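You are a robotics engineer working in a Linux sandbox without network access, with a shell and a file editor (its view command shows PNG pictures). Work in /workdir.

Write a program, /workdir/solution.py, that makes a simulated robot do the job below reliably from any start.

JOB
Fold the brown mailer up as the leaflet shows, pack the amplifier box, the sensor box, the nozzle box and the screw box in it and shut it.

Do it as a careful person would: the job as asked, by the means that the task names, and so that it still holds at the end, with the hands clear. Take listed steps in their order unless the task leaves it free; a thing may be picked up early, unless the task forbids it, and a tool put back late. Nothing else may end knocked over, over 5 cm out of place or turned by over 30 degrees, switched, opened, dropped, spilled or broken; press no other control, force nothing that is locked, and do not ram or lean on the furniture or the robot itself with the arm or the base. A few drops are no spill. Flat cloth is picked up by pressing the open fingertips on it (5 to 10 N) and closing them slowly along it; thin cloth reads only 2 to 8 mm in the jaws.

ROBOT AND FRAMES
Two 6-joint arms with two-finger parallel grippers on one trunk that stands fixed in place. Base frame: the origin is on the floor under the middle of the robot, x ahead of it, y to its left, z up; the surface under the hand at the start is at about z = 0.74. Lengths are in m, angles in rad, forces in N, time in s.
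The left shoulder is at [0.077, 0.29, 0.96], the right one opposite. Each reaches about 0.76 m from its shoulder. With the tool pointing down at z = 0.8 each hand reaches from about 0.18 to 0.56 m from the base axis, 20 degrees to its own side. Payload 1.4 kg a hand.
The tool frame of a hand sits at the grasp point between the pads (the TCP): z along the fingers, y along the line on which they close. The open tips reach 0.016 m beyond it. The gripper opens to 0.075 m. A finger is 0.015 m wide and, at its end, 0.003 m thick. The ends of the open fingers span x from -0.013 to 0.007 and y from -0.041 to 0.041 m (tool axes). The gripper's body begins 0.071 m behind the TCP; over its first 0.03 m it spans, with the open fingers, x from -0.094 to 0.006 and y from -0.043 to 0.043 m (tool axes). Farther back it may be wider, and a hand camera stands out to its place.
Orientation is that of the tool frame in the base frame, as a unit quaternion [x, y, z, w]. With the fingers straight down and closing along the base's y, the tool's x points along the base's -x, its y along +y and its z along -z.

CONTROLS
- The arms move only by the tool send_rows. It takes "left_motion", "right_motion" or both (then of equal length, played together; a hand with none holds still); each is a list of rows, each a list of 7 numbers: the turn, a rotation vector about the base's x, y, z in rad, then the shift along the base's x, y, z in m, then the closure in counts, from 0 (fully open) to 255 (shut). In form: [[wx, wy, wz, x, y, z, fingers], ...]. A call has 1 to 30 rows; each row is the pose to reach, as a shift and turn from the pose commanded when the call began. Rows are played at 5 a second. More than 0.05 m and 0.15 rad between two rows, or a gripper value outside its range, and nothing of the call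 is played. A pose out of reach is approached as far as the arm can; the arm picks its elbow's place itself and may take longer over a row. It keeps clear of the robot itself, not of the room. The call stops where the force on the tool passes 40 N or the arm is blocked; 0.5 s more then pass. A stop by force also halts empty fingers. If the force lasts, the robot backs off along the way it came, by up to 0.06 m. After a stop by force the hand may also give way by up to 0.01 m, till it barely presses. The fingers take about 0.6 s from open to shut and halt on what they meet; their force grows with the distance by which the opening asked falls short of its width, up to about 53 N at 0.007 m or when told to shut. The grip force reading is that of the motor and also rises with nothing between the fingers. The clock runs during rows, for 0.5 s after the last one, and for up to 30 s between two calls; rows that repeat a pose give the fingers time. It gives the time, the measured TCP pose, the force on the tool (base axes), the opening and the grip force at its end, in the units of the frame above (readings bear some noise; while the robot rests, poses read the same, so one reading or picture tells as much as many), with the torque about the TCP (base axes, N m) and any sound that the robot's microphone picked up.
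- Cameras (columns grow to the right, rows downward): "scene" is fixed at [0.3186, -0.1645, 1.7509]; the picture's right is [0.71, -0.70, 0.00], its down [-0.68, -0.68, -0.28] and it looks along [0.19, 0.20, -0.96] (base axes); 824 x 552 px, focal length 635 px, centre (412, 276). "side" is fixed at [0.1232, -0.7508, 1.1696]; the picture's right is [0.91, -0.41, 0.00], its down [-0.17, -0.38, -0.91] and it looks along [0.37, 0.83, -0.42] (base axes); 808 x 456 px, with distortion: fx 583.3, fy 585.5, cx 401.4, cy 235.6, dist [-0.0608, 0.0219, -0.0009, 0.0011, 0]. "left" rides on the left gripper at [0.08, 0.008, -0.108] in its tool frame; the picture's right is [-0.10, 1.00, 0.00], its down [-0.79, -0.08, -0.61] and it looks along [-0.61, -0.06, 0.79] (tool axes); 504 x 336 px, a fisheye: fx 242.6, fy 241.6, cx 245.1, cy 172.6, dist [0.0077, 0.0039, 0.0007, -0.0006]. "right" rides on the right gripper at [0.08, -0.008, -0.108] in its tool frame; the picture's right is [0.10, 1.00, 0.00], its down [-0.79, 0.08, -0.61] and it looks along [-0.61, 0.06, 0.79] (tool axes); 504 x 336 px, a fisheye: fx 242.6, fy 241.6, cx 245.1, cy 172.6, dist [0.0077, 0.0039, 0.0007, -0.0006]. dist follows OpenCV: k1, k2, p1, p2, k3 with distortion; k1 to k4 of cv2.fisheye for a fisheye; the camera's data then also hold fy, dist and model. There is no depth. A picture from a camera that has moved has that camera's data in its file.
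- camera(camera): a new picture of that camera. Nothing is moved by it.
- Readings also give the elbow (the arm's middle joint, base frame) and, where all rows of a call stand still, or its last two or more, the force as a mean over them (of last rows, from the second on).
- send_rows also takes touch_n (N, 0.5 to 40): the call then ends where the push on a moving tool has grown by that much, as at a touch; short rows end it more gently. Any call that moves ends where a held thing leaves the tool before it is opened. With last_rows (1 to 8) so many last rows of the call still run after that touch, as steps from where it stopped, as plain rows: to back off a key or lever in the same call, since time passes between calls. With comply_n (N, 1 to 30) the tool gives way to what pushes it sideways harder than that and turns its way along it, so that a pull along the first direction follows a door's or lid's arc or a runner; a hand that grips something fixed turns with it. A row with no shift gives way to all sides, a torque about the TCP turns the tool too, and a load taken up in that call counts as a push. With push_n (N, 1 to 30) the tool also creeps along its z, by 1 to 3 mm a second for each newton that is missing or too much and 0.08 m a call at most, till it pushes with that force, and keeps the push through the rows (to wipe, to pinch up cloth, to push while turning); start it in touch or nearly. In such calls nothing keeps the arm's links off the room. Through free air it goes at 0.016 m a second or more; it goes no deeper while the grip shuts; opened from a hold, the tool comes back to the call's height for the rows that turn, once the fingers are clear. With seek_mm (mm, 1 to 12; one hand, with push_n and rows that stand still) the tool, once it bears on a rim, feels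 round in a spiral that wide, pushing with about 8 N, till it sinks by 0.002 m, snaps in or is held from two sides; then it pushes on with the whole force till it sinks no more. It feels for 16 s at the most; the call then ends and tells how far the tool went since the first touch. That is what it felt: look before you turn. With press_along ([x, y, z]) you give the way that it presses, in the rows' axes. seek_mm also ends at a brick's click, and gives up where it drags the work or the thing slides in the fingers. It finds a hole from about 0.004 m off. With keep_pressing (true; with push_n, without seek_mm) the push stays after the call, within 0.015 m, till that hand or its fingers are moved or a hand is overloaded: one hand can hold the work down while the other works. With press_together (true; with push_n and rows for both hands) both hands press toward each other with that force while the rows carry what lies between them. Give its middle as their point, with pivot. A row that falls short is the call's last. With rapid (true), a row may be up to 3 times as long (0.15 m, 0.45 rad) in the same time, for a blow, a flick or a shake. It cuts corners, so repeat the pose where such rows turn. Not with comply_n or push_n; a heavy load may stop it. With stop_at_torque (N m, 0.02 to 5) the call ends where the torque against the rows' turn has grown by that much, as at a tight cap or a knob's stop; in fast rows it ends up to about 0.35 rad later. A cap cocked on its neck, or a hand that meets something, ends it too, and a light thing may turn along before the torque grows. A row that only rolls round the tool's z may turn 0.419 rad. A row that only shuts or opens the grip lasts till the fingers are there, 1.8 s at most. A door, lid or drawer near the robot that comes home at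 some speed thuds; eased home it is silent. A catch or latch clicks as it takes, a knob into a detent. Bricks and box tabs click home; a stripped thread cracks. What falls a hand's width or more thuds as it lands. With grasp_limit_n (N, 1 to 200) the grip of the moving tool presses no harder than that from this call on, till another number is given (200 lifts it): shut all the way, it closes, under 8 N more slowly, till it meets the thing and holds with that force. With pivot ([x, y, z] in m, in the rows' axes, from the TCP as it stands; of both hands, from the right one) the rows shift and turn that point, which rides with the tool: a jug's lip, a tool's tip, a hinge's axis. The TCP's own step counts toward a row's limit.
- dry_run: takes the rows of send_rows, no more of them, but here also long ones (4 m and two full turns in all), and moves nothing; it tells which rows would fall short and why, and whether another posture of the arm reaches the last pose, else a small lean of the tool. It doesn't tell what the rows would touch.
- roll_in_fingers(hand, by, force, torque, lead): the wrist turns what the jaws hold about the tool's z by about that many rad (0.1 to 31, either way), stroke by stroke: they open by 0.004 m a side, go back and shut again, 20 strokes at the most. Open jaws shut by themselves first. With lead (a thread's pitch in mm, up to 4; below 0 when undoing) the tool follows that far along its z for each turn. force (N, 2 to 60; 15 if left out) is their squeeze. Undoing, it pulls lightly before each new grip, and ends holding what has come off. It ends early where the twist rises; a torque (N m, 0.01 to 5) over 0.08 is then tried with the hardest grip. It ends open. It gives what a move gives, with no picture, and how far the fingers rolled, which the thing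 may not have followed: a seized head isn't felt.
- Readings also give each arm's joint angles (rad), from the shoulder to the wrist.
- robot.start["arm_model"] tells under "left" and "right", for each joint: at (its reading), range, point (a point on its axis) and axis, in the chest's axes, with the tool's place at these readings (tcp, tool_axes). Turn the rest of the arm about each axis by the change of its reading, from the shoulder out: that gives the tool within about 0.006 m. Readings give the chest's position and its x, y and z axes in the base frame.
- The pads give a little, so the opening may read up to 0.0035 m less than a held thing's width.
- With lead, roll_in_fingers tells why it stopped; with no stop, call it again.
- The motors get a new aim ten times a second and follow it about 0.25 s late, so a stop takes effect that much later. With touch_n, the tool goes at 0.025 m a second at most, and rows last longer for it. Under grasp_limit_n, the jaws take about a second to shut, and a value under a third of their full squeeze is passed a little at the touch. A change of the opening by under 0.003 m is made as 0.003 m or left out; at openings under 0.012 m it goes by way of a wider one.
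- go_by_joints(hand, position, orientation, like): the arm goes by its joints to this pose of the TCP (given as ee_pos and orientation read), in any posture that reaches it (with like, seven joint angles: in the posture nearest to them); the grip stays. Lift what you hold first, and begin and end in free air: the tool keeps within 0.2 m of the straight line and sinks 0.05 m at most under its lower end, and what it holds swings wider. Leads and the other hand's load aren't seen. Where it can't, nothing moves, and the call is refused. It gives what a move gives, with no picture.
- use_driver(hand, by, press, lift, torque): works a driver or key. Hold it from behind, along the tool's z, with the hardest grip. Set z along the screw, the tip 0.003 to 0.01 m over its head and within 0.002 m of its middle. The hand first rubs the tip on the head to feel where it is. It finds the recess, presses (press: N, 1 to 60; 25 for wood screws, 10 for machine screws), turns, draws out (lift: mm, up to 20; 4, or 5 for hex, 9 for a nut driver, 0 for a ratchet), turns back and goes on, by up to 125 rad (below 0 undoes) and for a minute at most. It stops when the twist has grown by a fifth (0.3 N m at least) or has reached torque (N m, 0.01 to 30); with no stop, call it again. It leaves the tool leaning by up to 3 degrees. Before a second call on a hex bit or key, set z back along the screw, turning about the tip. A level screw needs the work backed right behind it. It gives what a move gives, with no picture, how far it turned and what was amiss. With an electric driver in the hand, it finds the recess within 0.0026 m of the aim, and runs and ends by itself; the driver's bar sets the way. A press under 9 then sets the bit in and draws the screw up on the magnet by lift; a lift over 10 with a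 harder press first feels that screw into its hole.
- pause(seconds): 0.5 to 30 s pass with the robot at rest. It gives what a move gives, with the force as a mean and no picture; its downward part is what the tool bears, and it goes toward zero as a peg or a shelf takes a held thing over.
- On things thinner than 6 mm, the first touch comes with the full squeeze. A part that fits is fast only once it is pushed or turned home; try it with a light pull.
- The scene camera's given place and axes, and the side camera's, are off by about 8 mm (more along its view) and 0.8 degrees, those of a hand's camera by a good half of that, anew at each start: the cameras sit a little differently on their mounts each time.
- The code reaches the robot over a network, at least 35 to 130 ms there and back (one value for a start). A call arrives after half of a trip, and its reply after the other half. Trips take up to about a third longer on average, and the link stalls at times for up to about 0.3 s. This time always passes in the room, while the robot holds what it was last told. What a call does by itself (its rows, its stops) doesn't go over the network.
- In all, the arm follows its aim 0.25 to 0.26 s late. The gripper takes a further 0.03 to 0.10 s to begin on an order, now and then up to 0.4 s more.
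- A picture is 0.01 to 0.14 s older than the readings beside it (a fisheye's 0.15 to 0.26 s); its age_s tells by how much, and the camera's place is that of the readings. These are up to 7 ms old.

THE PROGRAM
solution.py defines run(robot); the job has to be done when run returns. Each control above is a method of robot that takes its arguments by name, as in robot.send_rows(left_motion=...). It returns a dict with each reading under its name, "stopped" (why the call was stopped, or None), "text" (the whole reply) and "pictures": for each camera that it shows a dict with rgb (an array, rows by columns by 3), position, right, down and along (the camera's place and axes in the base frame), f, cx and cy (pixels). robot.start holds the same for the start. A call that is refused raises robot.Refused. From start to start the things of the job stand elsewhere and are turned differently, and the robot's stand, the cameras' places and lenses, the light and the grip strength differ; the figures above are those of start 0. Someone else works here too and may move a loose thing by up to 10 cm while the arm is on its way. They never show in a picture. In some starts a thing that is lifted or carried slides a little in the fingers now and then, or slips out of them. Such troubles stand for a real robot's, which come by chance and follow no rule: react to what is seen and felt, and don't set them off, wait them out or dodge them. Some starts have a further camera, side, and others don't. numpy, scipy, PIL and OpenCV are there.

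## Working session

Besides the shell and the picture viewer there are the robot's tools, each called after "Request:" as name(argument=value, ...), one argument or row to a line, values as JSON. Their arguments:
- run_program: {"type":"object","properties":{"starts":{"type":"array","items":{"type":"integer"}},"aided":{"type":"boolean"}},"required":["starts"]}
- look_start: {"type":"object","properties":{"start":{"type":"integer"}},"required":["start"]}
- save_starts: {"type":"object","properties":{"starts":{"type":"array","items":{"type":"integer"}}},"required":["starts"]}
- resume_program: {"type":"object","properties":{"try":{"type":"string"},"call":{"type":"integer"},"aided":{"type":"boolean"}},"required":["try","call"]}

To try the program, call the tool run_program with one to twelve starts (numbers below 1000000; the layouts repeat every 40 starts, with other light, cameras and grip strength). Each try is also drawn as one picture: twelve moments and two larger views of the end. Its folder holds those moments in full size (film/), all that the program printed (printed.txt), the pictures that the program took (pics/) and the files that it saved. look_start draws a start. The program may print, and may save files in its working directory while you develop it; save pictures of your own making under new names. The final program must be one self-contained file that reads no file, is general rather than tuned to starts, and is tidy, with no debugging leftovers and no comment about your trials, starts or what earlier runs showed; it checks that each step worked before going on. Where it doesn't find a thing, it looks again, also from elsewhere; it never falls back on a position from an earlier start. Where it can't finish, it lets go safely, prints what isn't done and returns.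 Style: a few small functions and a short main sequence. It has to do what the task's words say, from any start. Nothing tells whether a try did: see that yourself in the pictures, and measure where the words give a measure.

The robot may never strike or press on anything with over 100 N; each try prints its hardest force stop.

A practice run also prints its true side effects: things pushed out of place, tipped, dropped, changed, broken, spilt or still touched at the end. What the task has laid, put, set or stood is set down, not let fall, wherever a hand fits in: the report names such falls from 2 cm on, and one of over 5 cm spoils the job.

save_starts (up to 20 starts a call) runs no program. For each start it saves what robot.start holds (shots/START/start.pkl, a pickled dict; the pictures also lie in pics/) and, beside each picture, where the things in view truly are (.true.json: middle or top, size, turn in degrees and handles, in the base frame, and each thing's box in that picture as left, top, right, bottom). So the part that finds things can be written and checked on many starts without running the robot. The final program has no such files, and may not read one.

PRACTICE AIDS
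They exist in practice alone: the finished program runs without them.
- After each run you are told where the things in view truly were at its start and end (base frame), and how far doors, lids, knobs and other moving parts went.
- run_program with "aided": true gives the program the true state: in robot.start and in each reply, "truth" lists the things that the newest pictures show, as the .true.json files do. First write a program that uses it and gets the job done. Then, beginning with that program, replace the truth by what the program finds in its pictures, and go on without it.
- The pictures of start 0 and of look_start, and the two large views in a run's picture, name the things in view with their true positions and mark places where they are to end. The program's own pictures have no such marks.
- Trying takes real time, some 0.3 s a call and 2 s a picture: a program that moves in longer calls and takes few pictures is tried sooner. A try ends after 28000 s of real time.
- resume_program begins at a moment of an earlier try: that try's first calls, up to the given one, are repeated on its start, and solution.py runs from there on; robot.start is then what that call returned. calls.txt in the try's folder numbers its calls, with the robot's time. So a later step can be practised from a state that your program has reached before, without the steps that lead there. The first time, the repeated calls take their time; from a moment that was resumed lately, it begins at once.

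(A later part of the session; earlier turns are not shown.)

```bash
cd /workdir && cat src/e_model.py src/g_fold.py src/h_sides.py src/dev.py mk.py
```

```text
# ---------------------------------------------------------------- the mailer's panels

def mirrored(half):
    return half + [(u, -v) for u, v in reversed(half)]


def panel_table():
    """Each panel's parent, a point of its crease, its outward direction and its outline, in mm."""
    panels = {
        "floor": (None, (0, 0), (1, 0), mirrored([(-54, 93.2), (54, 93.2)])),
        "front": ("floor", (-54, 0), (-1, 0), mirrored([(-101.5, 0.1), (-104, 6.5), (-111.7, 9.5), (-111.7, 90), (-54, 90)])),
        "back": ("floor", (54, 0), (1, 0), mirrored([(54, 90), (112, 90)])),
        "lid": ("back", (112, 0), (1, 0), mirrored([(112, 82), (217, 82)])),
        "flap": ("lid", (217, 0), (1, 0), mirrored([(217, 78.5), (250, 78.5), (263.5, 73), (270, 58)]))}
    ear = [(57, 90), (57, 136), (61, 140.5), (94, 140.5), (108, 116), (110, 90)]
    for name, parent, crease, outline in (
            ("front ear", "front", 90, [(-u, v) for u, v in ear]),
            ("back ear", "back", 90, ear),
            ("wing", "lid", 82, [(114.5, 82), (117, 94), (122, 104), (131, 114), (143, 123), (159, 132),
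                                 (194, 132), (209.5, 84.5), (209.5, 82)]),
            ("outer", "floor", 93.2, [(-55.3, 93.2), (-55.3, 151.3), (55.3, 151.3), (55.3, 93.2)]),
            ("top", "outer", 151.3, [(-51.5, 151.3), (-51.5, 158.1), (51.5, 158.1), (51.5, 151.3)]),
            ("inner", "top", 158.1, [(-51.3, 158.1), (-48.8, 214.5), (48.8, 214.5), (51.3, 158.1)])):
        for side in (1, -1):
            panels[name, side] = (parent if parent in panels else (parent, side), (0, side * crease), (0, side),
                                  [(u, side * v) for u, v in outline])
    return panels


PANELS = panel_table()


class Mailer:
    """Where the mailer lies and how far each crease is bent, in degrees."""

    def __init__(self, place, angles=None):
        self.place, self.angles = place, {name: 0.0 for name in PANELS} | (angles or {})

    def bent(self, angles):
        return Mailer(self.place, self.angles | angles)

    def frame(self, name):
        """What takes a panel's points from where they lie in the flat blank to where they are."""
        parent, point, (du, dv), _ = PANELS[name]
        if parent is None:
            return self.place
        return self.frame(parent) @ about(np.r_[point, 1.5] * MM, [dv, -du, 0], np.radians(self.angles[name]))

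    def point(self, name, u, v, z=0):
        return apply(self.frame(name), MM * np.array([u, v, z]))

    def outward(self, name):
        return self.frame(name)[:3, :2] @ PANELS[name][2]

    def normal(self, name):
        """The way a panel moves as it is folded."""
        return self.frame(name)[:3, 2]
# ---------------------------------------------------------------- folding

DOWN = np.array([0, 0, -1.0])


def at(frame, x, y, z, yaw=0, lean=0, toward=0, pad=0.0):
    """A hand's pose in a frame, in mm and degrees. With pad, the place is that of the point so
    far along the closing line, as a rule one fingertip."""
    return frame @ pose(attitude(yaw, lean, toward), MM * np.array([x, y, z])) @ pose(p=[0, -pad * MM, 0])


def along(frame, *force):
    return frame[:3, :3] @ np.array(force, float)


def polar(radius, degrees):
    return radius * np.cos(np.radians(degrees)), radius * np.sin(np.radians(degrees))


def turned(frame, degrees):
    return frame @ pose(turn([0, 0, np.radians(degrees)]))


def above(T, height):
    return shifted(T, [0, 0, height * MM])


def landing(T):
    """The last centimetre of a way down, in steps short enough for a soft touch."""
    return [above(T, height) for height in (14, 11, 8, 5, 2.5, 0)]


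def edge_lift(R, side, shapes, panel, spot, crease, squeeze):
    """The path on which an open hand's outer pad bears on a flat panel's edge and carries it up.
    shapes are the mailers that it passes through."""
    def hand(shape, out=0.0):
        return pose(R, shape.point(panel, *spot) + out * MM * shape.outward(panel) - R[:, 1] * side * OPEN / 2)

    first, inward = shapes[0], -shapes[0].outward(panel)
    path = [(above(hand(first, 7), 50), OPEN), *landing(hand(first, 7)), 3 * DOWN,
            (hand(first), 0.6 * squeeze * inward + 3 * DOWN), (hand(first, -2), squeeze * inward + 2 * DOWN)]
    path += [(hand(shape, -2), squeeze * unit((crease - shape.point(panel, *spot)) * [1, 1, 0.6]))
             for shape in shapes[1:]]
    return path + [SLACK, hand(shapes[3], 25)]


def run_paths(hands, paths, speed=0.07):
    """Go to the paths' beginnings briskly and follow them with care."""
    return (hands.move({arm: path[:1] for arm, path in paths.items()}, speed=0.2)
            or hands.move({arm: path[1:] for arm, path in paths.items()}, speed=speed))


def press_path(T, push):
    return [(above(T, 70), SHUT), *landing(T), push]


def drag(hands, points, places, force=5):
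    """Press each hand's shut fingers on a point of the mailer and take it through these places."""
    paths = {}
    for arm, point in points.items():
        R = attitude(-90 * arm.side, 20, -90 * arm.side)
        track = [pose(R, apply(place, np.r_[point, CARD + MM])) for place in places]
        down = np.array([0, 0, -force])
        paths[arm] = [(above(track[0], 70), SHUT), *landing(track[0]), down]
        paths[arm] += [(B, down + 0.55 * force * unit(B[:3, 3] - A[:3, 3])) for A, B in zip(track, track[1:])]
        paths[arm] += [track[-1], down, SLACK, above(track[-1], 70)]
    hands.move({arm: path[:1] for arm, path in paths.items()}, speed=0.2)
    hands.move({arm: path[1:] for arm, path in paths.items()}, speed=0.08)


SPOTS = MM * np.array([(u, side * v) for u, v in ((-83, 115), (83, 115), (0, 135), (0, 180), (175, 105), (240, 50))
                       for side in (1, -1)])


def stroke(hands, mailer, goal, near, force=7):
    """Drag the flat blank toward a goal, turning it by 50 degrees at most. The fingers hold best
    on small panels far from the middle."""
    share = min(1, np.radians(50) / (gap(mailer, goal)[1] + 1e-9))
    places = [between(mailer, goal, t) for t in np.linspace(0, share, 7)]
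    tracks = np.array([apply(place, np.c_[SPOTS, np.zeros(len(SPOTS))]) for place in places])
    beyond = np.maximum(0, near - tracks[..., 0].min(0)) + np.maximum(0, tracks[..., 0].max(0) - 0.56)
    points = {arm: SPOTS[np.argmax((arm.side * tracks[..., 1]).min(0) - 10 * beyond)] for arm in hands.both}
    drag(hands, points, places, force)


def touch(shape, panel, spot, R, force=0, drag=0):
    """A waypoint on which shut fingers push a panel on, sliding toward its crease if there is drag."""
    return pose(R, shape.point(panel, *spot)), force * (shape.normal(panel) - drag * shape.outward(panel))


def back_off(T, by):
    return T @ pose(p=[0, 0, -by * MM])


# ---------------------------------------------------------------- back and front wall, lid to one side

RISE = [(50, 60, 7, 0), (70, 60, 7, 0), (90, 58, 7.5, 0), (110, 54, 8, 0.2), (130, 46, 8, 0.45)]
FLATTEN = [(140, 27, 13, 0.45), (147, 22, 22, 0.45)]
EASE = [(138, 27, 6, 0.45), (125, 35, 2, 0.45), (105, 45, 0, 0), (80, 55, 0, 0), (55, 58, 0, 0)]


def lid_and_front_hand(hands, mailer):
    return (hands.left, hands.right) if mailer.place[1, 0] > 0 else (hands.right, hands.left)


def facing(mailer, yaw, lean, toward):
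    """A hand's attitude, counted from the mailer's axis that points away from the robot."""
    return turned(mailer.place, -90 * np.sign(mailer.place[1, 0]))[:3, :3] @ attitude(yaw, lean, toward)


def inward(mailer, arm, lean):
    return facing(mailer, 0, lean, -90 * arm.side)


def wall_arc(mailer, arm, wall, spot, rows):
    return [touch(mailer.bent({wall: angle}), wall, spot, inward(mailer, arm, lean), force, drag)
            for angle, lean, force, drag in rows]


def flatten_wall(hands, mailer, arm, wall, spot):
    """Press a wall down and keep it there till its crease has set."""
    hands.move({arm: wall_arc(mailer, arm, wall, spot, FLATTEN)}, speed=0.04)
    hands.robot.pause(seconds=20)
    dbg(hands, 'flat')
    hands.move({arm: wall_arc(mailer, arm, wall, spot, EASE)}, speed=0.07)
    hands.move({arm: [back_off(arm.goal, 60), shifted(back_off(arm.goal, 60), [0, 0.12 * arm.side, 0])]}, speed=0.15)


def swing_lid(hands, mailer, arm):
    """Raise the tuck flap's edge off the table, take the flap and swing the lid and back wall up by it."""
    shapes = [mailer.bent({"back": min(0.3 * a, 5), "lid": a - min(0.3 * a, 5), "flap": min(0.3 * a, 7)})
              for a in (0, 3, 7, 12, 18, 24, 30, 36, 40)]
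    path = edge_lift(inward(mailer, arm, 7), arm.side, shapes, "flap", (270, 0), mailer.point("back", 54, 0, 1.5), 10.5)
    run_paths(hands, {arm: path[:10]})
    hands.move({arm: path[10:]}, speed=0.1)
    dbg(hands, 'lifted')
    R = inward(mailer, arm, 60)
    ready, under = (pose(R, mailer.point("floor", u, 0, 6) - arm.side * R[:, 1] * 0.0275) for u in (290, 242))
    hands.move({arm: [(above(ready, 45), 0.055), above(ready, 15)]})
    hands.move({arm: [ready, under]}, speed=0.04)

    def swung(back, lid, force=1):
        shape = mailer.bent({"back": back, "lid": lid})
        return (pose(inward(mailer, arm, max(18, 90 - back - lid)), shape.point("flap", 237, 0, 1.5)),
                force * (3 * shape.normal("flap") + 2 * shape.outward("flap")))

    hands.move({arm: [(swung(8, 12)[0], 0.015), SHUT, swung(10, 14, 0), swung(25, 15), swung(45, 15), swung(75, 12)]}, speed=0.1)
    dbg(hands, 'swung')
    hands.move({arm: [swung(45, 12, 0), 0.05, back_off(swung(45, 12)[0], 70)]})


def fold_back(hands, mailer):
    arm, holder = lid_and_front_hand(hands, mailer)
    u = mailer.place[:3, 0]
    R = inward(mailer, holder, 58)
    run_paths(hands, {holder: press_path(pose(R, mailer.point("floor", -10, 0, 4)), 15 * DOWN + 5 * u)})
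    swing_lid(hands, mailer, arm)
    dbg(hands, 'let go')
    hands.move({arm: [(wall_arc(mailer, arm, "back", (304, 0), [(25, 50, 0, 0)])[0][0], SHUT),
                      *wall_arc(mailer, arm, "back", (224, 0), [(10, 60, 0, 0)]),
                      *wall_arc(mailer, arm, "back", (109, 0), [(28, 60, 0, 0)])]}, speed=0.15)
    hands.move({arm: wall_arc(mailer, arm, "back", (104, 0), RISE + [(138, 30, 15, 0.45)])})
    dbg(hands, '138')
    shape = mailer.bent({"back": 138})
    hands.move({holder: [SLACK, back_off(holder.goal, 90),
                         *[touch(shape.bent({"lid": a}), "lid", (207, 0), R, 0) for a in (10,)],
                         *[touch(shape.bent({"lid": a}), "lid", (207, 0), R, 0)[0] for a in (-15,)],
                         (touch(shape.bent({"lid": -40}), "lid", (207, 0), R, 0)[0], -2.5 * shape.bent({"lid": -40}).normal("lid"))]})
    hands.robot.pause(seconds=10)
    dbg(hands, 'lid back')
    hands.move({holder: [(back_off(holder.goal, 170), SLACK)]})
    flatten_wall(hands, mailer, arm, "back", (104, 0))
    park(hands)


def fold_front(hands, mailer, look):
    lifter, arm = lid_and_front_hand(hands, mailer)
    spot = lambda r: (-54 - r, -30 * lifter.side)
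    slope = 90 - mailer.angles["back"] - mailer.angles["lid"]
    grip = pose(turn(mailer.place[:3, 1] * np.radians(slope)) @ facing(mailer, 0, 10, 0), mailer.point("flap", 240, 0, 1.5))
    hands.move({lifter: [(above(back_off(grip, 50), 20), OPEN)],
                arm: [(wall_arc(mailer, arm, "front", spot(110), [(25, 60, 0, 0)])[0][0], SHUT)]}, speed=0.2)
    hands.move({lifter: [grip, SHUT, grip, above(grip, 70)]})
    dbg(hands, 'lifted')
    hands.move({arm: wall_arc(mailer, arm, "front", spot(80), [(4, 60, 0, 0)])
                + wall_arc(mailer, arm, "front", spot(30), [(10, 60, 0, 0)])}, speed=0.08)
    hands.move({lifter: [above(grip, 4), 0.03, OPEN, back_off(grip, 60)]})
    dbg(hands, 'propped')
    mailer = look(mailer)
    hold = pose(facing(mailer, 0, 25, 0), mailer.point("floor", 9, 10 * lifter.side, 4))
    hands.move({lifter: [(above(hold, 230), SHUT), above(hold, 30)]})
    hands.move({lifter: [above(hold, 24), above(hold, 20), above(hold, 17), *landing(hold), 17 * DOWN]}, speed=0.07)
    dbg(hands, 'held')
    mailer = look(mailer)
    hands.move({arm: wall_arc(mailer, arm, "front", spot(46), [(15, 60, 3, 0), (25, 60, 6, 0), (37, 60, 7, 0)] + RISE + [(139, 44, 13, 0.45)])}, speed=0.07)
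    dbg(hands, '130')
    hands.move({lifter: [SLACK, above(lifter.goal, 230)]})
    flatten_wall(hands, mailer, arm, "front", spot(51))
    park(hands)


def turn_upright(hands, mailer, place):
    """Lift the mailer by its tuck flap and set it down at this place."""
    arm = lid_and_front_hand(hands, mailer)[0]

    def grip(share):
        shape = Mailer(between(mailer.place, place, share), mailer.angles)
        return shape.frame("flap") @ pose(turn([0, np.radians(87), 0]) @ attitude(-90 * arm.side, 67, -90 * arm.side),
                                          MM * np.array([243, 40 * arm.side, 1.5]))

    hands.move({arm: [(above(back_off(grip(0), 30), 50), OPEN)]}, speed=0.2)
    hands.move({arm: [grip(0), SHUT, grip(0), *[above(grip(share), 55) for share in (0, 0.33, 0.66, 1)],
                      above(grip(1), 3), 0.03, OPEN, above(back_off(grip(1), 60), 40)]})
    park(hands)


# ---------------------------------------------------------------- ears and side walls, lid away from the robot

def astride(mailer, side, inward, forward):
    """The attitude of a hand that comes from one side, with its closing line across the side wall."""
    return mailer.place[:3, :3] @ turn([-side * np.radians(inward), 0, 0]) @ attitude(0, forward, 0)


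def aside(mailer, T, side, v=230, z=170):
    """A pose moved out to one side of the mailer and up."""
    u = apply(inverse(mailer.place), T[:3, 3])[0]
    return pose(T[:3, :3], apply(mailer.place, [u, side * v * MM, z * MM]))


def hold_floor(hands, mailer, arm, opening):
    """Press on the floor with spread fingers, which also keep the front and back wall from leaning in."""
    T = at(mailer.place, 0, 24 * arm.side, 4, -90 * arm.side, 40, -90 * arm.side)
    hands.move({arm: [(aside(mailer, T, arm.side), SHUT), above(back_off(T, 60), 70), above(T, 25)]}, speed=0.2)
    hands.move({arm: [above(T, 18), opening, *landing(T), 15 * DOWN]}, speed=0.07)


def leave_floor(hands, mailer, arm):
    T = arm.goal
    hands.move({arm: [SLACK, above(T, 8), 0.02, above(back_off(T, 60), 70), aside(mailer, T, arm.side)]}, speed=0.15)


EAR_ARCS = {"front ear": [(-70, 90, 35, 90), (-30, 90, 35, 90), (15, 90, 35, 90), (60, 90, 38, 90), (95, 90, 42, 90),
                          (118, 90, 45, 85), (138, 90, 45, 80)],
            "back ear": [(-72, 0, 58, 90), (-30, 0, 58, 90), (15, 0, 58, 88), (60, 20, 56, 80), (95, 50, 54, 70),
                         (118, 72, 52, 63), (136, 82, 49, 59)]}


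def fold_ear(hands, mailer, arm, name):
    side, ear = arm.side, (name, arm.side)
    end = 1 if name == "back ear" else -1
    path = [touch(mailer.bent({ear: angle}), ear, (74 * end, 129 * side),
                  mailer.place[:3, :3] @ attitude(-yaw * side, lean, -toward * side), 2 * (angle > -50))
            for angle, yaw, lean, toward in EAR_ARCS[name]]
    first, last = shifted(path[0][0], along(mailer.place, 0.014 * end, 0.004 * side, 0)), path[3][0]
    hands.move({arm: [(aside(mailer, first, side, 210, 110), SHUT), aside(mailer, first, side, 170, 40), first]}, speed=0.15)
    hands.move({arm: path}, speed=0.08)
    hands.robot.pause(seconds=15)
    hands.move({arm: [(path[-2][0], SLACK), path[-3][0], last]}, speed=0.06)
    hands.move({arm: [aside(mailer, last, side, 150, 45), aside(mailer, last, side, 200, 110)]}, speed=0.15)


def right_walls(hands, mailer, arm):
    """Push the front and the back wall up till their ears stand on the floor."""
    side = arm.side
    for wall, end, yaw, lean in (("front", -1, 90, 40), ("back", 1, 0, 68)):
        R = mailer.place[:3, :3] @ attitude(-yaw * side, lean, -90 * side)
        ready, near, home = (touch(mailer.bent({wall: angle}), wall, (90 * end, 76 * side), R, force)
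                             for angle, force in ((45, 0), (75, 0), (94, 4)))
        first = shifted(ready[0], along(mailer.place, 0.005 * end, 0, 0.008))
        hands.move({arm: [(aside(mailer, first, side, 200, 110), SHUT), aside(mailer, first, side, 140, 50), first]}, speed=0.15)
        hands.move({arm: [near, home, home[0], (first, SLACK)]}, speed=0.05)
        hands.move({arm: [aside(mailer, first, side, 140, 50), aside(mailer, first, side, 200, 110)]}, speed=0.15)


def rolled(mailer, side, outer, bend):
    return mailer.bent({("outer", side): outer, ("top", side): bend / 2, ("inner", side): bend / 2})


def lift_side(hands, mailer, arm):
    side = arm.side
    shapes = [rolled(mailer, side, a - min(0.3 * a, 8), 2 * min(0.3 * a, 8)) for a in (0, 4, 9, 15, 22, 30, 38)]
    run_paths(hands, {arm: edge_lift(astride(mailer, side, 6, 12), side, shapes, ("inner", side), (0, side * 214.5),
                                     mailer.point("floor", 0, side * 93, 1.5), 7.5)})


# The outer fingertip's place (v, z), the opening, the lean inward, and the push inward and down.
TUCK = [(245, 50, 0, 58, 0, 0), (235, 8, 0, 58, 0, 0), (160, 7, 0, 58, 0, 0), (143, 10, 0, 58, 0.5, -2), (133, 27, 0, 58, 2.5, -3),
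        (117, 38, 0, 58, 4, -2), (95, 40, 0, 58, 7, 0), (95, 40, 55, 58, 9, 2), (95, 40, 52, 45, 8, 4), (95, 40, 46, 30, 6, 6),
        (95, 32, 42, 20, 4, 6), (95, 26, 35, 12, 3, 5), (95, 22, 22, 5, 3, 4), (95, 20, 8, 3, 2, 4)]


def tuck_path(mailer, side):
    path = []
    for v, z, opening, lean, inward, down in TUCK:
        R = astride(mailer, side, lean, 26)
        outer_tip = apply(mailer.place, MM * np.array([0, side * v, z]))
        path.append((pose(R, outer_tip - R[:, 1] * side * opening * MM / 2), opening * MM,
                     along(mailer.place, 0, -side * inward, -down)))
    return path
# ---- dev only
import pickle, base64, zlib
np.set_printoptions(precision=1, suppress=True, linewidth=200)
class Spy:
    def __init__(s, robot, n=0):
        s.r, s.n, s.start, s.Refused, s.T, s.log, s.last = robot, n, robot.start, robot.Refused, {}, [], robot.start
        s.note(robot.start)
    def note(s, r):
        for t in r.get('truth', []): s.T[t['name'].replace('brown mailer ', '')] = dict(t, n=s.n)
    def __getattr__(s, k):
        def f(**a):
            s.n += 1
            r = getattr(s.r, k)(**a); s.note(r)
            if 'left_force' in r: s.last = r
            if r.get('stopped'): print('  STOP', s.n, k, r['stopped'])
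            odd = [l for l in r['text'].split('\n') if k != 'camera' and not l.startswith(('left_', 'right_', 'chest', 'time_s', 'left joints', 'right joints', 'stops so far'))]
            if odd: print('  TXT', s.n, odd)
            return r
        return f
SHORT = {'front wall':'F','back wall':'B','lid':'lid','tuck flap':'flap'}
for _s in ('left','right'):
    for _a,_b in (('front ear','fe'),('back ear','be'),('outer wall','o'),('wall top','t'),('inner wall','i'),('lid wing','w')): SHORT[_s+' '+_a]=_s[0].upper()+_b
def true_mailer(spy):
    b = spy.T['brown mailer']; return flat(*b['centre'][:2], np.radians(b['yaw'] + 90))
def report(H, label='', M=None, arms=()):
    spy = H.robot; b = spy.T.get('brown mailer')
    s = ' '.join(f"{SHORT[k]}={t['now']:.0f}" + ('' if t['n'] == spy.n else '?') for k, t in spy.T.items() if k in SHORT and abs(t['now']) > .6)
    print(f'[{spy.n}] {label}:', s, '|', b and (b['centre'], b['yaw'] + 90, b['tilt']))
    for a in arms:
        print('     ', a.name, 'tip', apply(inverse(M), a.true_pose()[:3, 3]) / MM, 'goal', apply(inverse(M), a.goal[:3, 3]) / MM, 'F', a.force @ M[:3, :3], 'w %.1f' % (a.width / MM), 'g %.1f' % spy.last[a.name+'_finger_force'], 'rot %.1f' % np.degrees(gap(a.goal, a.true_pose())[1]))
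def snap(H, *names):
    k = H.robot.n
    for n in names:
        p = H.picture(n); cv2.imwrite(f's{k:03d}_{n}.jpg', p['rgb'][..., ::-1], [cv2.IMWRITE_JPEG_QUALITY, 95])
def save(H, name, **extra):
    d = dict(n=H.robot.n, arms=[a.__dict__ for a in H.both], extra=extra, T=H.robot.T)
    pickle.dump(d, open(f'ck_{name}.pkl', 'wb')); print('checkpoint', name, H.robot.n)
def load(robot):
    d = pickle.loads(zlib.decompress(base64.b64decode(CKPT)))
    H = Hands.__new__(Hands); H.robot = Spy(robot, d['n']); H.heard = ''; H.robot.T = d['T']
    H.both = tuple(Arm.__new__(Arm) for _ in range(2)); H.left, H.right = H.both
    for a, x in zip(H.both, d['arms']): a.push = SLACK; a.__dict__.update(x)
    return H, d['extra']
def trace(H, M, cuts, cams=(), minlen=4):
    """Split the next long moves at these waypoint numbers and report."""
    def move(paths, **k):
        n = max(map(len, paths.values()))
        if n < minlen: return Hands.move(H, paths, **k)
        cs = [0] + [c for c in cuts if c < n] + [n]
        for a, b in zip(cs, cs[1:]):
            r = Hands.move(H, {arm: p[a:b] or [arm.goal] for arm, p in paths.items()}, **k)
            if cams: snap(H, *cams)
            report(H, 'wp%d' % b, M, list(paths))
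            if r: return r
    H.move = move
def untrace(H): H.__dict__.pop('move', None)
KEYS = {'F':'front','B':'back','lid':'lid','flap':'flap'}
for _s,_g in (('L',1),('R',-1)):
    for _a,_b in (('fe','front ear'),('be','back ear'),('o','outer'),('t','top'),('i','inner'),('w','wing')): KEYS[_s+_a]=(_b,_g)
def truth(H, *cams):
    snap(H, *(cams or ('scene','side'))); spy=H.robot
    return Mailer(true_mailer(spy), {KEYS[SHORT[k]]: t['now'] for k, t in spy.T.items() if k in SHORT})
def dbg(H,label,cams=('side',)):
    snap(H,*cams); report(H,label,true_mailer(H.robot),[a for a in H.both if np.linalg.norm(a.push)>0])
# usage: mk.py exp.py [checkpoint.pkl]
import sys,glob,base64,zlib,pickle
s=''.join(open(f).read() for f in sorted(glob.glob('/workdir/src/[a-z]_*.py')))
open('/workdir/lib.py','w').write(s+open('/workdir/src/dev.py').read())
if len(sys.argv)>1:
    s+=open('/workdir/src/dev.py').read()
    if len(sys.argv)>2:
        b=open(sys.argv[2],'rb').read(); s+=f"CKPT={base64.b64encode(zlib.compress(b))!r}\n"; print('resume at call',pickle.loads(b)['n'])
    s+=open(sys.argv[1]).read(); compile(s,'s','exec'); open('/workdir/solution.py','w').write(s)
```

```bash
cd /workdir && cat src/c_vision.py src/d_calib.py sim.py; awk '/^def run\(robot\)/{f=1} f' runs/067_start8/solution.py; ls runs/067_start8 runs/067_start8/film
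```

```text
# ---------------------------------------------------------------- cameras

class View:
    """A picture with its camera's lens and pose."""

    def __init__(self, data, T=None):
        self.data, self.rgb = data, data["rgb"]
        self.given = pose(square(np.c_[data["right"], data["down"], data["along"]]), data["position"])
        self.T = self.given if T is None else T
        colour = self.rgb.astype(np.float32) + 8
        self.grey = cv2.GaussianBlur(colour.mean(2), (0, 0), 0.6)
        self.brown = cv2.GaussianBlur((colour[..., 0] - colour[..., 2]) / colour.sum(2), (0, 0), 0.7)

    def project(self, points, T=None):
        x, y, z = np.moveaxis(apply(inverse(self.T if T is None else T), points), -1, 0)
        d = self.data
        if d.get("model") == "fisheye":
            r = np.hypot(x, y) + 1e-12
            angle = np.arctan2(r, z)
            scale = angle * np.polyval(np.r_[d["dist"][::-1], 1], angle ** 2) / r
            a, b = x * scale, y * scale
        else:
            a, b = x / np.maximum(z, 0.01), y / np.maximum(z, 0.01)
            if "dist" in d:
                k1, k2, p1, p2, k3 = d["dist"]
                r2 = np.minimum(a * a + b * b, 2)
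                scale = np.polyval([k3, k2, k1, 1], r2)
                a, b = (a * scale + 2 * p1 * a * b + p2 * (r2 + 2 * a * a),
                        b * scale + p1 * (r2 + 2 * b * b) + 2 * p2 * a * b)
        return np.stack([d["cx"] + d["f"] * a, d["cy"] + d.get("fy", d["f"]) * b], -1)

    def inside(self, pixels, border=3):
        height, width = self.grey.shape
        return ((pixels > border) & (pixels < [width - border, height - border])).all(-1)

    def sample(self, image, pixels):
        return map_coordinates(image, [pixels[..., 1] - 0.5, pixels[..., 0] - 0.5], order=1, mode="nearest")

    def plan(self, image, xs, ys, z=TABLE):
        """The picture as seen from straight above, on a level plane: rows are x, columns y."""
        x, y = np.meshgrid(xs, ys, indexing="ij")
        pixels = (self.project(np.stack([x, y, np.full_like(x, z)], -1)) - 0.5).astype(np.float32)
        return cv2.remap(image, pixels[..., 0], pixels[..., 1], cv2.INTER_LINEAR)


def nudge(T, x):
    return pose(turn(x[:3]) @ T[:3, :3], T[:3, 3] + x[3:])


# ---------------------------------------------------------------- the flat blank

HALF_OUTLINE = MM * np.array([
    (-101.5, 0), (-104, 6.5), (-111.7, 9.5), (-111.7, 90), (-110, 90), (-108, 116), (-94, 140.5),
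    (-61, 140.5), (-57, 136), (-57, 91.5), (-55.3, 91.5), (-55.3, 152.5), (-51.5, 153),
    (-48.8, 214.5), (-37, 214.5), (-37, 217.5), (-21, 217.5), (-21, 214.5), (21, 214.5),
    (21, 217.5), (37, 217.5), (37, 214.5), (48.8, 214.5), (51.5, 153), (55.3, 152.5),
    (55.3, 91.5), (57, 91.5), (57, 136), (61, 140.5), (94, 140.5), (108, 116), (110, 90),
    (112, 90), (112, 83), (114.5, 83), (117, 94), (122, 104), (131, 114), (143, 123), (159, 132),
    (194, 132), (209.5, 84.5), (217, 83), (217, 78.5), (250, 78.5), (263.5, 73), (270, 58), (270, 0)])
OUTLINE = np.r_[HALF_OUTLINE, HALF_OUTLINE[-2:0:-1] * [1, -1]]


def within(polygon, point):
    """How far a point lies inside a polygon; below zero outside."""
    return cv2.pointPolygonTest(np.float32(polygon / MM), tuple(map(float, point / MM)), True) * MM


def rim_points(polygon, step=0.004):
    """Points along a polygon's longer sides, with their outward normals."""
    found = []
    for a, b in zip(polygon, np.roll(polygon, -1, 0)):
        length, along = np.linalg.norm(b - a), unit(b - a)
        normal = np.array([-along[1], along[0]])
        if length > 0.012:
            found += [np.r_[a + along * t, normal] for t in np.arange(0.003, length - 0.002, step)]
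    found = np.array([f for f in found if within(polygon, f[:2] + 0.006 * f[2:]) < -0.003])
    return found[:, :2], found[:, 2:]


RIM, RIM_NORMALS = rim_points(OUTLINE)


def rim_hits(view, camera, reach):
    """Where brown ends near the blank's outline, for a camera pose in the blank's frame."""
    facing = ((camera[:2, 3] - RIM) * RIM_NORMALS).sum(1) > 0
    points = np.c_[RIM, np.where(facing, 0.0005, CARD)]
    pixels = view.project(points, camera)
    out = np.c_[RIM_NORMALS, np.zeros(len(RIM))] * MM
    along = view.project(points + np.cross(out, [0, 0, 1]), camera) - pixels
    normals = along[:, ::-1] * [1, -1] / np.linalg.norm(along, axis=1)[:, None]
    normals *= np.sign((normals * (view.project(points + out, camera) - pixels)).sum(1))[:, None]
    offsets = np.arange(-reach - 2, reach + 2.01, 0.25)
    line = pixels[:, None] + normals[:, None] * offsets[None, :, None]
    brown, grey = view.sample(view.brown, line), view.sample(view.grey, line)
    fall = (brown[:, :-16] - brown[:, 16:] > 0.07) & (grey[:, 16:] > 0.6 * grey[:, :-16])
    slope = (brown[:, 5:-11] - brown[:, 11:-5]) * fall
    good = (slope.max(1) > 0) & view.inside(pixels)
    hits = pixels + normals * offsets[slope.argmax(1) + 8][:, None]
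    return points[good], hits[good], normals[good]


def fit_outline(view, camera, place, size, reaches):
    """Fit the numbers x so that the outline, seen from place(camera, x), lies on the picture's.
    Returns the camera's pose in the blank's frame and how many points agree."""
    for reach in reaches:
        points, hits, normals = rim_hits(view, camera, reach)
        if len(points) < 30:
            return camera, 0
        fit = least_squares(lambda x: ((view.project(points, place(camera, x)) - hits) * normals).sum(1),
                            np.zeros(size), loss="cauchy", f_scale=max(0.5, reach / 5), x_scale="jac")
        camera = place(camera, fit.x)
    return camera, int((np.abs(fit.fun) < 1).sum())


def slide(camera, x):
    return pose(turn([0, 0, x[2]]), [x[0], x[1], 0]) @ camera


def find_blank(view):
    """The flat blank's pose in a picture from above, or None."""
    cell, half = 0.004, 72
    xs, ys = np.arange(-0.15, 1.0, cell), np.arange(-0.7, 0.7, cell)
    bright = view.grey > 0.45 * np.median(view.grey[view.grey > np.percentile(view.grey, 50)])
    brown = view.plan(np.clip((view.brown - 0.09) / 0.05, -1, 1).astype(np.float32) * bright, xs, ys)
    best = -np.inf, None
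    for yaw in np.radians(np.arange(0, 360, 4)):
        shape = np.zeros((2 * half + 1,) * 2, np.float32)
        corners = OUTLINE @ turn([0, 0, yaw])[:2, :2].T / cell + half
        cv2.fillPoly(shape, [np.int32(np.round(corners[:, ::-1]))], 1)
        shape = 2 * shape - cv2.dilate(shape, np.ones((13, 13)))
        _, score, _, (j, i) = cv2.minMaxLoc(cv2.matchTemplate(brown, shape, cv2.TM_CCORR))
        if score > best[0]:
            best = score, flat(xs[i + half], ys[j + half], yaw)
    camera, agree = fit_outline(view, inverse(best[1]) @ view.T, slide, 3, (10, 6, 4))
    return view.T @ inverse(camera) if agree > 60 else None


# ---------------------------------------------------------------- calibration

APEX = np.array([0.0045, 0.0025, 0.0])
LOOKS = [(0, 0, 0, 30, 40), (50, 35, -60, 0, 90), (-40, 30, -120, 20, 100), (-75, 45, -90, -10, 60),
         (-30, 40, -20, -30, -20), (40, 25, 30, -20, -40), (85, 15, -90, 10, -10), (0, 40, -70, 50, -30),
         (-55, 10, 60, -10, 110), (20, 20, 150, 0, 130)]


def rest_pose(arm):
    return pose(attitude(), [0.24, 0.44 * arm.side, 0.95])


def park(hands, *arms):
    """Lift the hands and take them aside, out of the cameras' way."""
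    arms = arms or hands.both
    hands.move({arm: [shifted(arm.goal, [0, 0, max(0.0, 0.92 - arm.goal[2, 3])]), rest_pose(arm)]
                for arm in arms}, speed=0.2)


def find_apex(views, guess):
    """The pixel of a fingertip's point, which stays dark in all of a hand's pictures."""
    grey = np.median([v.grey for v in views], 0)
    column, row = np.int32(guess)
    patch = cv2.resize(grey[row - 16:row + 20, column - 16:column + 16], None, fx=8, fy=8,
                       interpolation=cv2.INTER_CUBIC)
    dark = patch < (np.percentile(patch, 4) + np.percentile(patch, 70)) / 2
    _, labels, stats, _ = cv2.connectedComponentsWithStats(np.uint8(dark))
    rows, columns = np.nonzero(labels == 1 + stats[1:, cv2.CC_STAT_AREA].argmax())
    top = rows < rows.min() + 12
    return np.array([column - 16 + (columns[top].mean() + 0.5) / 8, row - 16 + rows.min() / 8])


def fit_lens(views, nominal):
    """The hand camera's true pose on the hand, from where it sees the open fingertips."""
    tips = np.array([APEX * [1, s, 1] + [0, s * OPEN / 2, 0] for s in (-1, 1)])
    seen = np.array([find_apex(views, p) for p in views[0].project(tips, nominal)])
    fit = least_squares(lambda x: np.r_[(views[0].project(tips, nudge(nominal, x)) - seen).ravel() / 0.3,
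                                        x[:3] / 0.004, x[3:] / 0.003], np.zeros(6))
    return nudge(nominal, fit.x)


def look_poses(arm, blank):
    """Varied poses from which the hand's camera sees the blank."""
    for yaw, lean, toward, dx, dy in LOOKS:
        place = [min(blank[0, 3], 0.44) + dx * MM, blank[1, 3] + dy * MM * arm.side, TABLE + 0.09]
        for back in np.arange(0, 0.13, 0.02):
            T = pose(attitude(yaw * arm.side, lean, toward * arm.side),
                     place + back * np.array([-0.5, arm.side, 0]))
            if arm.solve(T, arm.home, margin=0.08)[1] < MM:
                yield T
                break


def survey(hands, arm, blank):
    """Look at the blank from many postures. Returns the joints and camera pose for each."""
    views, shots, lags = [], [], []
    friction, arm.friction = arm.friction, np.zeros(6)
    for T in look_poses(arm, blank):
        before = arm.goal_joints
        try:
            hands.jump(arm, T)
        except hands.robot.Refused:
            arm.goal_joints = before
            continue
        view = View(hands.picture(arm.name))
        views.append(view)
        lags.append(arm.goal_joints - arm.offset - arm.joints)
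        nominal = inverse(arm.reading) @ view.given
        guess = inverse(blank) @ view.given
        if shots:
            guess = inverse(blank) @ drift @ view.given
        camera, agree = fit_outline(view, guess, slide, 3, (30, 18))
        camera, agree = fit_outline(view, camera, nudge, 6, (14, 8, 4, 3, 2))
        if agree > 90:
            shots.append((arm.joints, camera))
            drift = blank @ camera @ inverse(view.given)
    if len(shots) < 4:
        raise Failed(f"the {arm.name} camera did not see the blank often enough")
    arm.friction = 0.9 * (friction + 2 * np.median(np.abs(lags), 0)) / 3
    arm.lens = fit_lens(views, nominal)
    return shots


def fit_arms(arms, shots, blank):
    """Fit both arms' joint offsets and the blank's pose to the surveys."""
    def residuals(x):
        place = flat(*x[:3])
        out = [(x[:3] - start) / [0.02, 0.02, 0.05]]
        for arm, e in zip(arms, x[3:].reshape(2, -1)):
            out += [e[:6] / 0.025, e[6:9] / 0.002, e[9:12] / 0.005, e[12:] / 0.0007]
            for joints, camera in shots[arm]:
                seen = place @ camera @ inverse(arm.lens) @ pose(turn(e[9:12]), e[12:])
                told = shifted(arm.chain(joints + e[:6])[0], e[6:9])
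                out += [(seen[:3, 3] - told[:3, 3]) / 0.0011, turn_of(seen[:3, :3] @ told[:3, :3].T) / 0.006]
        return np.concatenate(out)

    start = np.r_[blank[:2, 3], yaw_of(blank)]
    x = least_squares(residuals, np.r_[start, np.zeros(30)], loss="soft_l1", f_scale=1.5).x
    for arm, e in zip(arms, x[3:].reshape(2, -1)):
        arm.goal_joints = arm.goal_joints - arm.offset + e[:6]
        arm.offset, arm.base = e[:6], e[6:9]
        arm.lens = inverse(pose(turn(e[9:12]), e[12:])) @ arm.lens
        arm.goal = arm.forward(arm.goal_joints)
    return flat(*x[:3])


def calibrate(hands):
    """Use the blank as a target to correct the arms and the scene camera.
    Returns the blank's pose and the scene camera's."""
    for arm in hands.both:
        hands.jump(arm, rest_pose(arm))
    scene = View(hands.picture("scene"))
    blank = find_blank(scene)
    if blank is None:
        raise Failed("the blank was not found")
    shots = {}
    for arm in hands.both:
        shots[arm] = survey(hands, arm, blank)
        hands.jump(arm, rest_pose(arm))
    true_blank = fit_arms(hands.both, shots, blank)
    camera, _ = fit_outline(scene, inverse(blank) @ scene.T, nudge, 6, (4, 3, 2))
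    return true_blank, true_blank @ camera


from lib import *
from scipy.spatial import ConvexHull
import pickle, itertools
def _box(x,y,z): return np.array(list(itertools.product(x,y,z)),float)
def _cyl(c,r,z): return np.array([(c+r*np.cos(a),r*np.sin(a),k) for a in np.arange(8)*np.pi/4 for k in z])
def solids(opening,side):
    out={}
    secs=[(0,-6,1.5),(-25,-27,5.5),(-52,-50,16),(-60,-68,20),(-72,-94,24),(-87,-94,24)]
    for s in (1,-1):
        for i,(a,b) in enumerate(zip(secs,secs[1:])):
            out[f'f{"+-"[s<0]}{i}']=np.array([(x,s*(opening/MM/2+y),z) for z,x0,t in (a,b) for x in (x0,5) for y in (0,t)])
    out['body']=_box((-94,6),(-43,43),(-87,-117)); out['wrist']=_cyl(-44,30,(-117,-215))
    out['cam']=_box((66,98),(8*side-14,8*side+14),(-116,-152)); out['rod']=np.r_[_box((-20,),(-5,5),(-145,-158)),_box((70,),(8*side-5,8*side+5),(-126,-138))]
    return out
_c={}
def hulls(opening,side):
    k=(round(opening,4),side)
    if k not in _c: _c[k]={n:(p*MM,ConvexHull(p*MM).equations) for n,p in solids(opening,side).items()}
    return _c[k]
def _grid(poly,step=3):
    poly=np.array(poly,float); lo,hi=poly.min(0),poly.max(0)
    P=[(u,v) for u in np.arange(lo[0],hi[0],step*2) for v in np.arange(lo[1],hi[1],step*2) if within(poly*MM,np.array([u,v])*MM)>0]
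    for a,b in zip(poly,np.roll(poly,-1,0)): P+=list(np.linspace(a,b,int(np.linalg.norm(b-a)/step)+2))
    return np.c_[np.array(P),np.full(len(P),1.5)]*MM
GRID={n:_grid(p[3]) for n,p in PANELS.items()}
NAME={v:k for k,v in KEYS.items()}|{'floor':'floor'}
def sd(T,opening,side,P):
    Q=apply(inverse(T),P); best=(9,'')
    for n,(p,e) in hulls(opening,side).items():
        d=(Q@e[:,:3].T+e[:,3]).max(1).min()
        if d<best[0]: best=(d,n)
    return best
def links(arm,q):
    T,ax,pt=arm.chain(q); pt=pt+arm.base; c=pt[4]-.0395*ax[4]
    return {'motor':(c+.04*ax[4],c+.075*ax[4],.036),'link':(pt[3],pt[4],.036),'fore':(pt[2],pt[3],.04)}
def seg(P,a,b):
    t=np.clip((P-a)@(b-a)/((b-a)@(b-a)),0,1); return np.linalg.norm(P-a-t[:,None]*(b-a),axis=1).min()
def clear(T,opening,side,m,limit=8,extra={}):
    r={}
    for n in PANELS:
        P=apply(m.frame(n),GRID[n]); d,w=min([sd(T,opening,side,P)]+[(seg(P,a,b)-rad,k) for k,(a,b,rad) in extra.items()]); d=d/MM-1.5
        if d<limit: r[NAME[n]]=f'{d:.0f}{w}'
    d,w=min((apply(T,p)[:,2].min()-TABLE,n) for n,(p,e) in hulls(opening,side).items())
    if d/MM<limit: r['table']=f'{d/MM:.0f}{w}'
    return r
def cloud(T,opening,side):
    P=[]
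    for p,e in hulls(opening,side).values():
        for a,b in itertools.combinations(p,2): P+=list(np.linspace(a,b,4))
    return apply(T,np.array(P))
def hand_gap(A,a,B,b): return min(sd(A,a,1,cloud(B,b,-1)),sd(B,b,-1,cloud(A,a,1)))[0]/MM
def arms(ck='runs/047_start8/ck_turn.pkl'):
    d=pickle.load(open(ck,'rb')); A=[Arm.__new__(Arm) for _ in range(2)]
    for a,x in zip(A,d['arms']): a.push=SLACK; a.__dict__.update(x)
    return A
def told(arm,T,push=SLACK):
    q,e=arm.solve(T,arm.home if not hasattr(arm,'_q') else arm._q); arm._q=q; arm.goal_joints=q; arm.lead=np.zeros(6)
    tips,axes,points=arm.chain(q)
    margin=np.degrees(np.minimum(q-arm.offset-arm.limits[:,0],arm.limits[:,1]-q+arm.offset))
    return arm.forward(q+np.cross(axes,tips[:3,3]-points)@push/STIFFNESS),e/MM,margin.min()
def check(arm,items,other=None,limit=8):
    """items: (waypoint, mailer, label)"""
    last=(None,0.0,SLACK)
    for w,m,label in items:
        last=waypoint(w,last); T,o,f=last; C,e,mg=told(arm,T,f); s=''
        if other is not None:
            a=(C,o,*other) if arm.side>0 else (*other,C,o); s='gap %.0f'%hand_gap(*a)
        print(label,'ik %.0f mg %.0f'%(e,mg),s,clear(T,o,arm.side,m,limit,links(arm,arm._q)))
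def draw(scenes,out='v/m.png',size=380,scale=.95,views=((0,0),(90,0),(0,90),(35,30))):
    rows=[]
    for m,hs in scenes:
        row=[]
        for az,el in views:
            img=np.full((size,size,3),255,np.uint8); a,e=np.radians([az,el])
            look=np.array([np.cos(a)*np.cos(e),np.sin(a)*np.cos(e),-np.sin(e)]); right=np.array([np.sin(a),-np.cos(a),0]); down=np.cross(look,right)
            c=m.place[:3,3]+[0,0,.08]; pr=lambda P: np.int32(np.c_[(P-c)@right,(P-c)@down]/MM*scale+size/2)
            for n,p in PANELS.items(): cv2.polylines(img,[pr(apply(m.frame(n),np.c_[np.array(p[3]),np.full(len(p[3]),1.5)]*MM))],True,(30,90,170),1,cv2.LINE_AA)
            for T,o,s in hs:
                for p,_ in hulls(o,s).values(): cv2.polylines(img,[cv2.convexHull(pr(apply(T,p)))],True,(200,60,0) if s>0 else (0,130,0),1,cv2.LINE_AA)
            row.append(img)
        rows.append(np.hstack(row))
    cv2.imwrite(out,np.vstack(rows))
def run(robot):
    H,X=load(robot); L,R=H.both; cam=X['cam']; m=Mailer(X['M'],{'front':82,'back':82,'lid':-22})
    for arm in H.both:
        hold_floor(H,m,H.other(arm),.071)
        for n in EAR_ARCS: fold_ear(H,m,arm,n)
        if arm is L: leave_floor(H,m,R)
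    H.move({L:[.04]}); m=truth(H,'scene','side','left'); report(H,'ears')
    right_walls(H,m,R); m=Mailer(truth(H,'scene','side','left','right').place); report(H,'raised')
    save(H,'raised',M=m.place,cam=cam)
    lift_side(H,m,R); truth(H,'scene','right'); report(H,'lifted')
    save(H,'lifted',M=m.place,cam=cam)
    P=tuck_path(m,-1)
    for i,j in ((0,7),(7,9),(9,11),(11,13),(13,14)):
        H.move({R:P[i:j]},speed=.08); snap(H,'scene','right'); report(H,'tuck%d'%j,m.place,[R])
    H.move({R:[SLACK,.03]}); snap(H,'scene','right'); report(H,'open',m.place,[R])
runs/067_start8:
calls.txt
ck_lifted.pkl
ck_raised.pkl
film
film.png
pics
printed.txt
s158_left.jpg
s158_scene.jpg
s158_side.jpg
s167_left.jpg
s167_right.jpg
s167_scene.jpg
s167_side.jpg
s173_right.jpg
s173_scene.jpg
s176_right.jpg
s176_scene.jpg
s179_right.jpg
s179_scene.jpg
s182_right.jpg
s182_scene.jpg
s185_right.jpg
s185_scene.jpg
s188_right.jpg
s188_scene.jpg
s191_right.jpg
s191_scene.jpg
solution.py

runs/067_start8/film:
00_291s.png
01_309s.png
02_353s.png
03_372s.png
04_421s.png
05_428s.png
06_455s.png
07_461s.png
08_465s.png
09_466s.png
10_469s.png
11_470s.png
```

```bash
cd /workdir && cat runs/067_start8/printed.txt | cut -c1-400; python3 mont.py 3 520 runs/067_start8/s167_scene.jpg runs/067_start8/s167_side.jpg runs/067_start8/s167_right.jpg runs/067_start8/s173_scene.jpg runs/067_start8/s173_right.jpg runs/067_start8/s167_left.jpg; cat mont.py
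```

```text
[161] ears: Lfe=91 F=80 Lbe=86 B=79 Rfe=92? lid=-23 Rbe=88? flap=-1? | ([0.408, -0.007, 0.741], -2.0, 0)
[171] raised: Lfe=91 F=92 Lbe=86 B=92 Rfe=92 lid=-23 Rbe=88? flap=-1? | ([0.407, -0.007, 0.741], -2.0, 0)
checkpoint raised 171
[175] lifted: Lfe=91 F=92 Lbe=86 B=76 Rfe=92 lid=-23? Rbe=88? flap=-1? | ([0.408, -0.006, 0.741], -2.0, 0)
checkpoint lifted 175
[178] tuck7: Lfe=91 F=92 Lbe=86 B=76 Rfe=92 lid=-23? Rbe=88 flap=-1? | ([0.408, -0.007, 0.741], -2.0, 0)
      right tip [ -9.  -78.8  52.4] goal [  0. -95.  40.] F [-0.9 -0.9  1.1] w 0.0 g 39.2 rot 5.0
[181] tuck9: Lfe=91 F=92 Lbe=86 B=76 Rfe=94 lid=-23? Rbe=88 Rw=20 flap=-1? | ([0.408, -0.007, 0.741], -2.0, 0)
      right tip [-10.6 -57.8  64.6] goal [  0.  -76.6  58.4] F [-0.1 -1.6 -2.3] w 51.7 g 0.1 rot 4.8
[184] tuck11: Lfe=91 F=92 Lbe=86 B=76 Rfe=94 lid=-23? Rbe=88 Rw=20? flap=-1? | ([0.408, -0.007, 0.741], -2.0, 0)
      right tip [ -4.8 -55.1  44.4] goal [  0.  -75.3  39.2] F [-1.4 -1.2  5. ] w 42.0 g 0.0 rot 4.5
[187] tuck13: Lfe=91 F=92 Lbe=86 B=76 Rfe=90 lid=-23? Rbe=88 Rw=20? flap=-1? | ([0.408, -0.007, 0.741], -2.0, 0)
      right tip [  1.4 -61.1  26.5] goal [  0. -84.  23.] F [-1.4 -2.   0.5] w 22.5 g 0.2 rot 4.7
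[190] tuck14: Lfe=91 F=92 Lbe=86 B=76 Rfe=72 lid=-23? Rbe=88 Rw=20? flap=-1? | ([0.408, -0.007, 0.741], -2.0, 0)
      right tip [ -0.9 -77.5  19.2] goal [  0.  -91.   20.2] F [ 0.3 -0.6  2.2] w 8.8 g 0.1 rot 2.6
[193] open: Lfe=91 F=92 Lbe=86 B=76 Rfe=51 lid=-23? Rbe=88 Rw=20? flap=-1? | ([0.408, -0.007, 0.741], -2.0, 0)
      right tip [  1.  -86.5  18.9] goal [  0.  -91.   20.2] F [-1.   1.1  0.1] w 29.8 g 0.1 rot 0.6
import sys,glob
from PIL import Image, ImageDraw
def mont(files,out,cols=3,w=560,crop=None):
    ims=[Image.open(f).convert('RGB') for f in files]
    if crop: ims=[m.crop(crop) for m in ims]
    h=max(int(m.height*w/m.width) for m in ims)
    W=Image.new('RGB',(cols*w,-(-len(ims)//cols)*h))
    for i,(m,f) in enumerate(zip(ims,files)):
        m=m.resize((w,int(m.height*w/m.width)),Image.LANCZOS); ImageDraw.Draw(m).text((4,4),f.split('/')[-1],fill=(255,255,0))
        W.paste(m,((i%cols)*w,(i//cols)*h))
    W.save(out)
if __name__=='__main__':
    cols=int(sys.argv[1]); w=int(sys.argv[2]); a=sys.argv[3:]; crop=None
    if ',' in a[0]: crop=tuple(map(int,a[0].split(','))); a=a[1:]
    mont(a,'/workdir/v/m.png',cols,w,crop)
```

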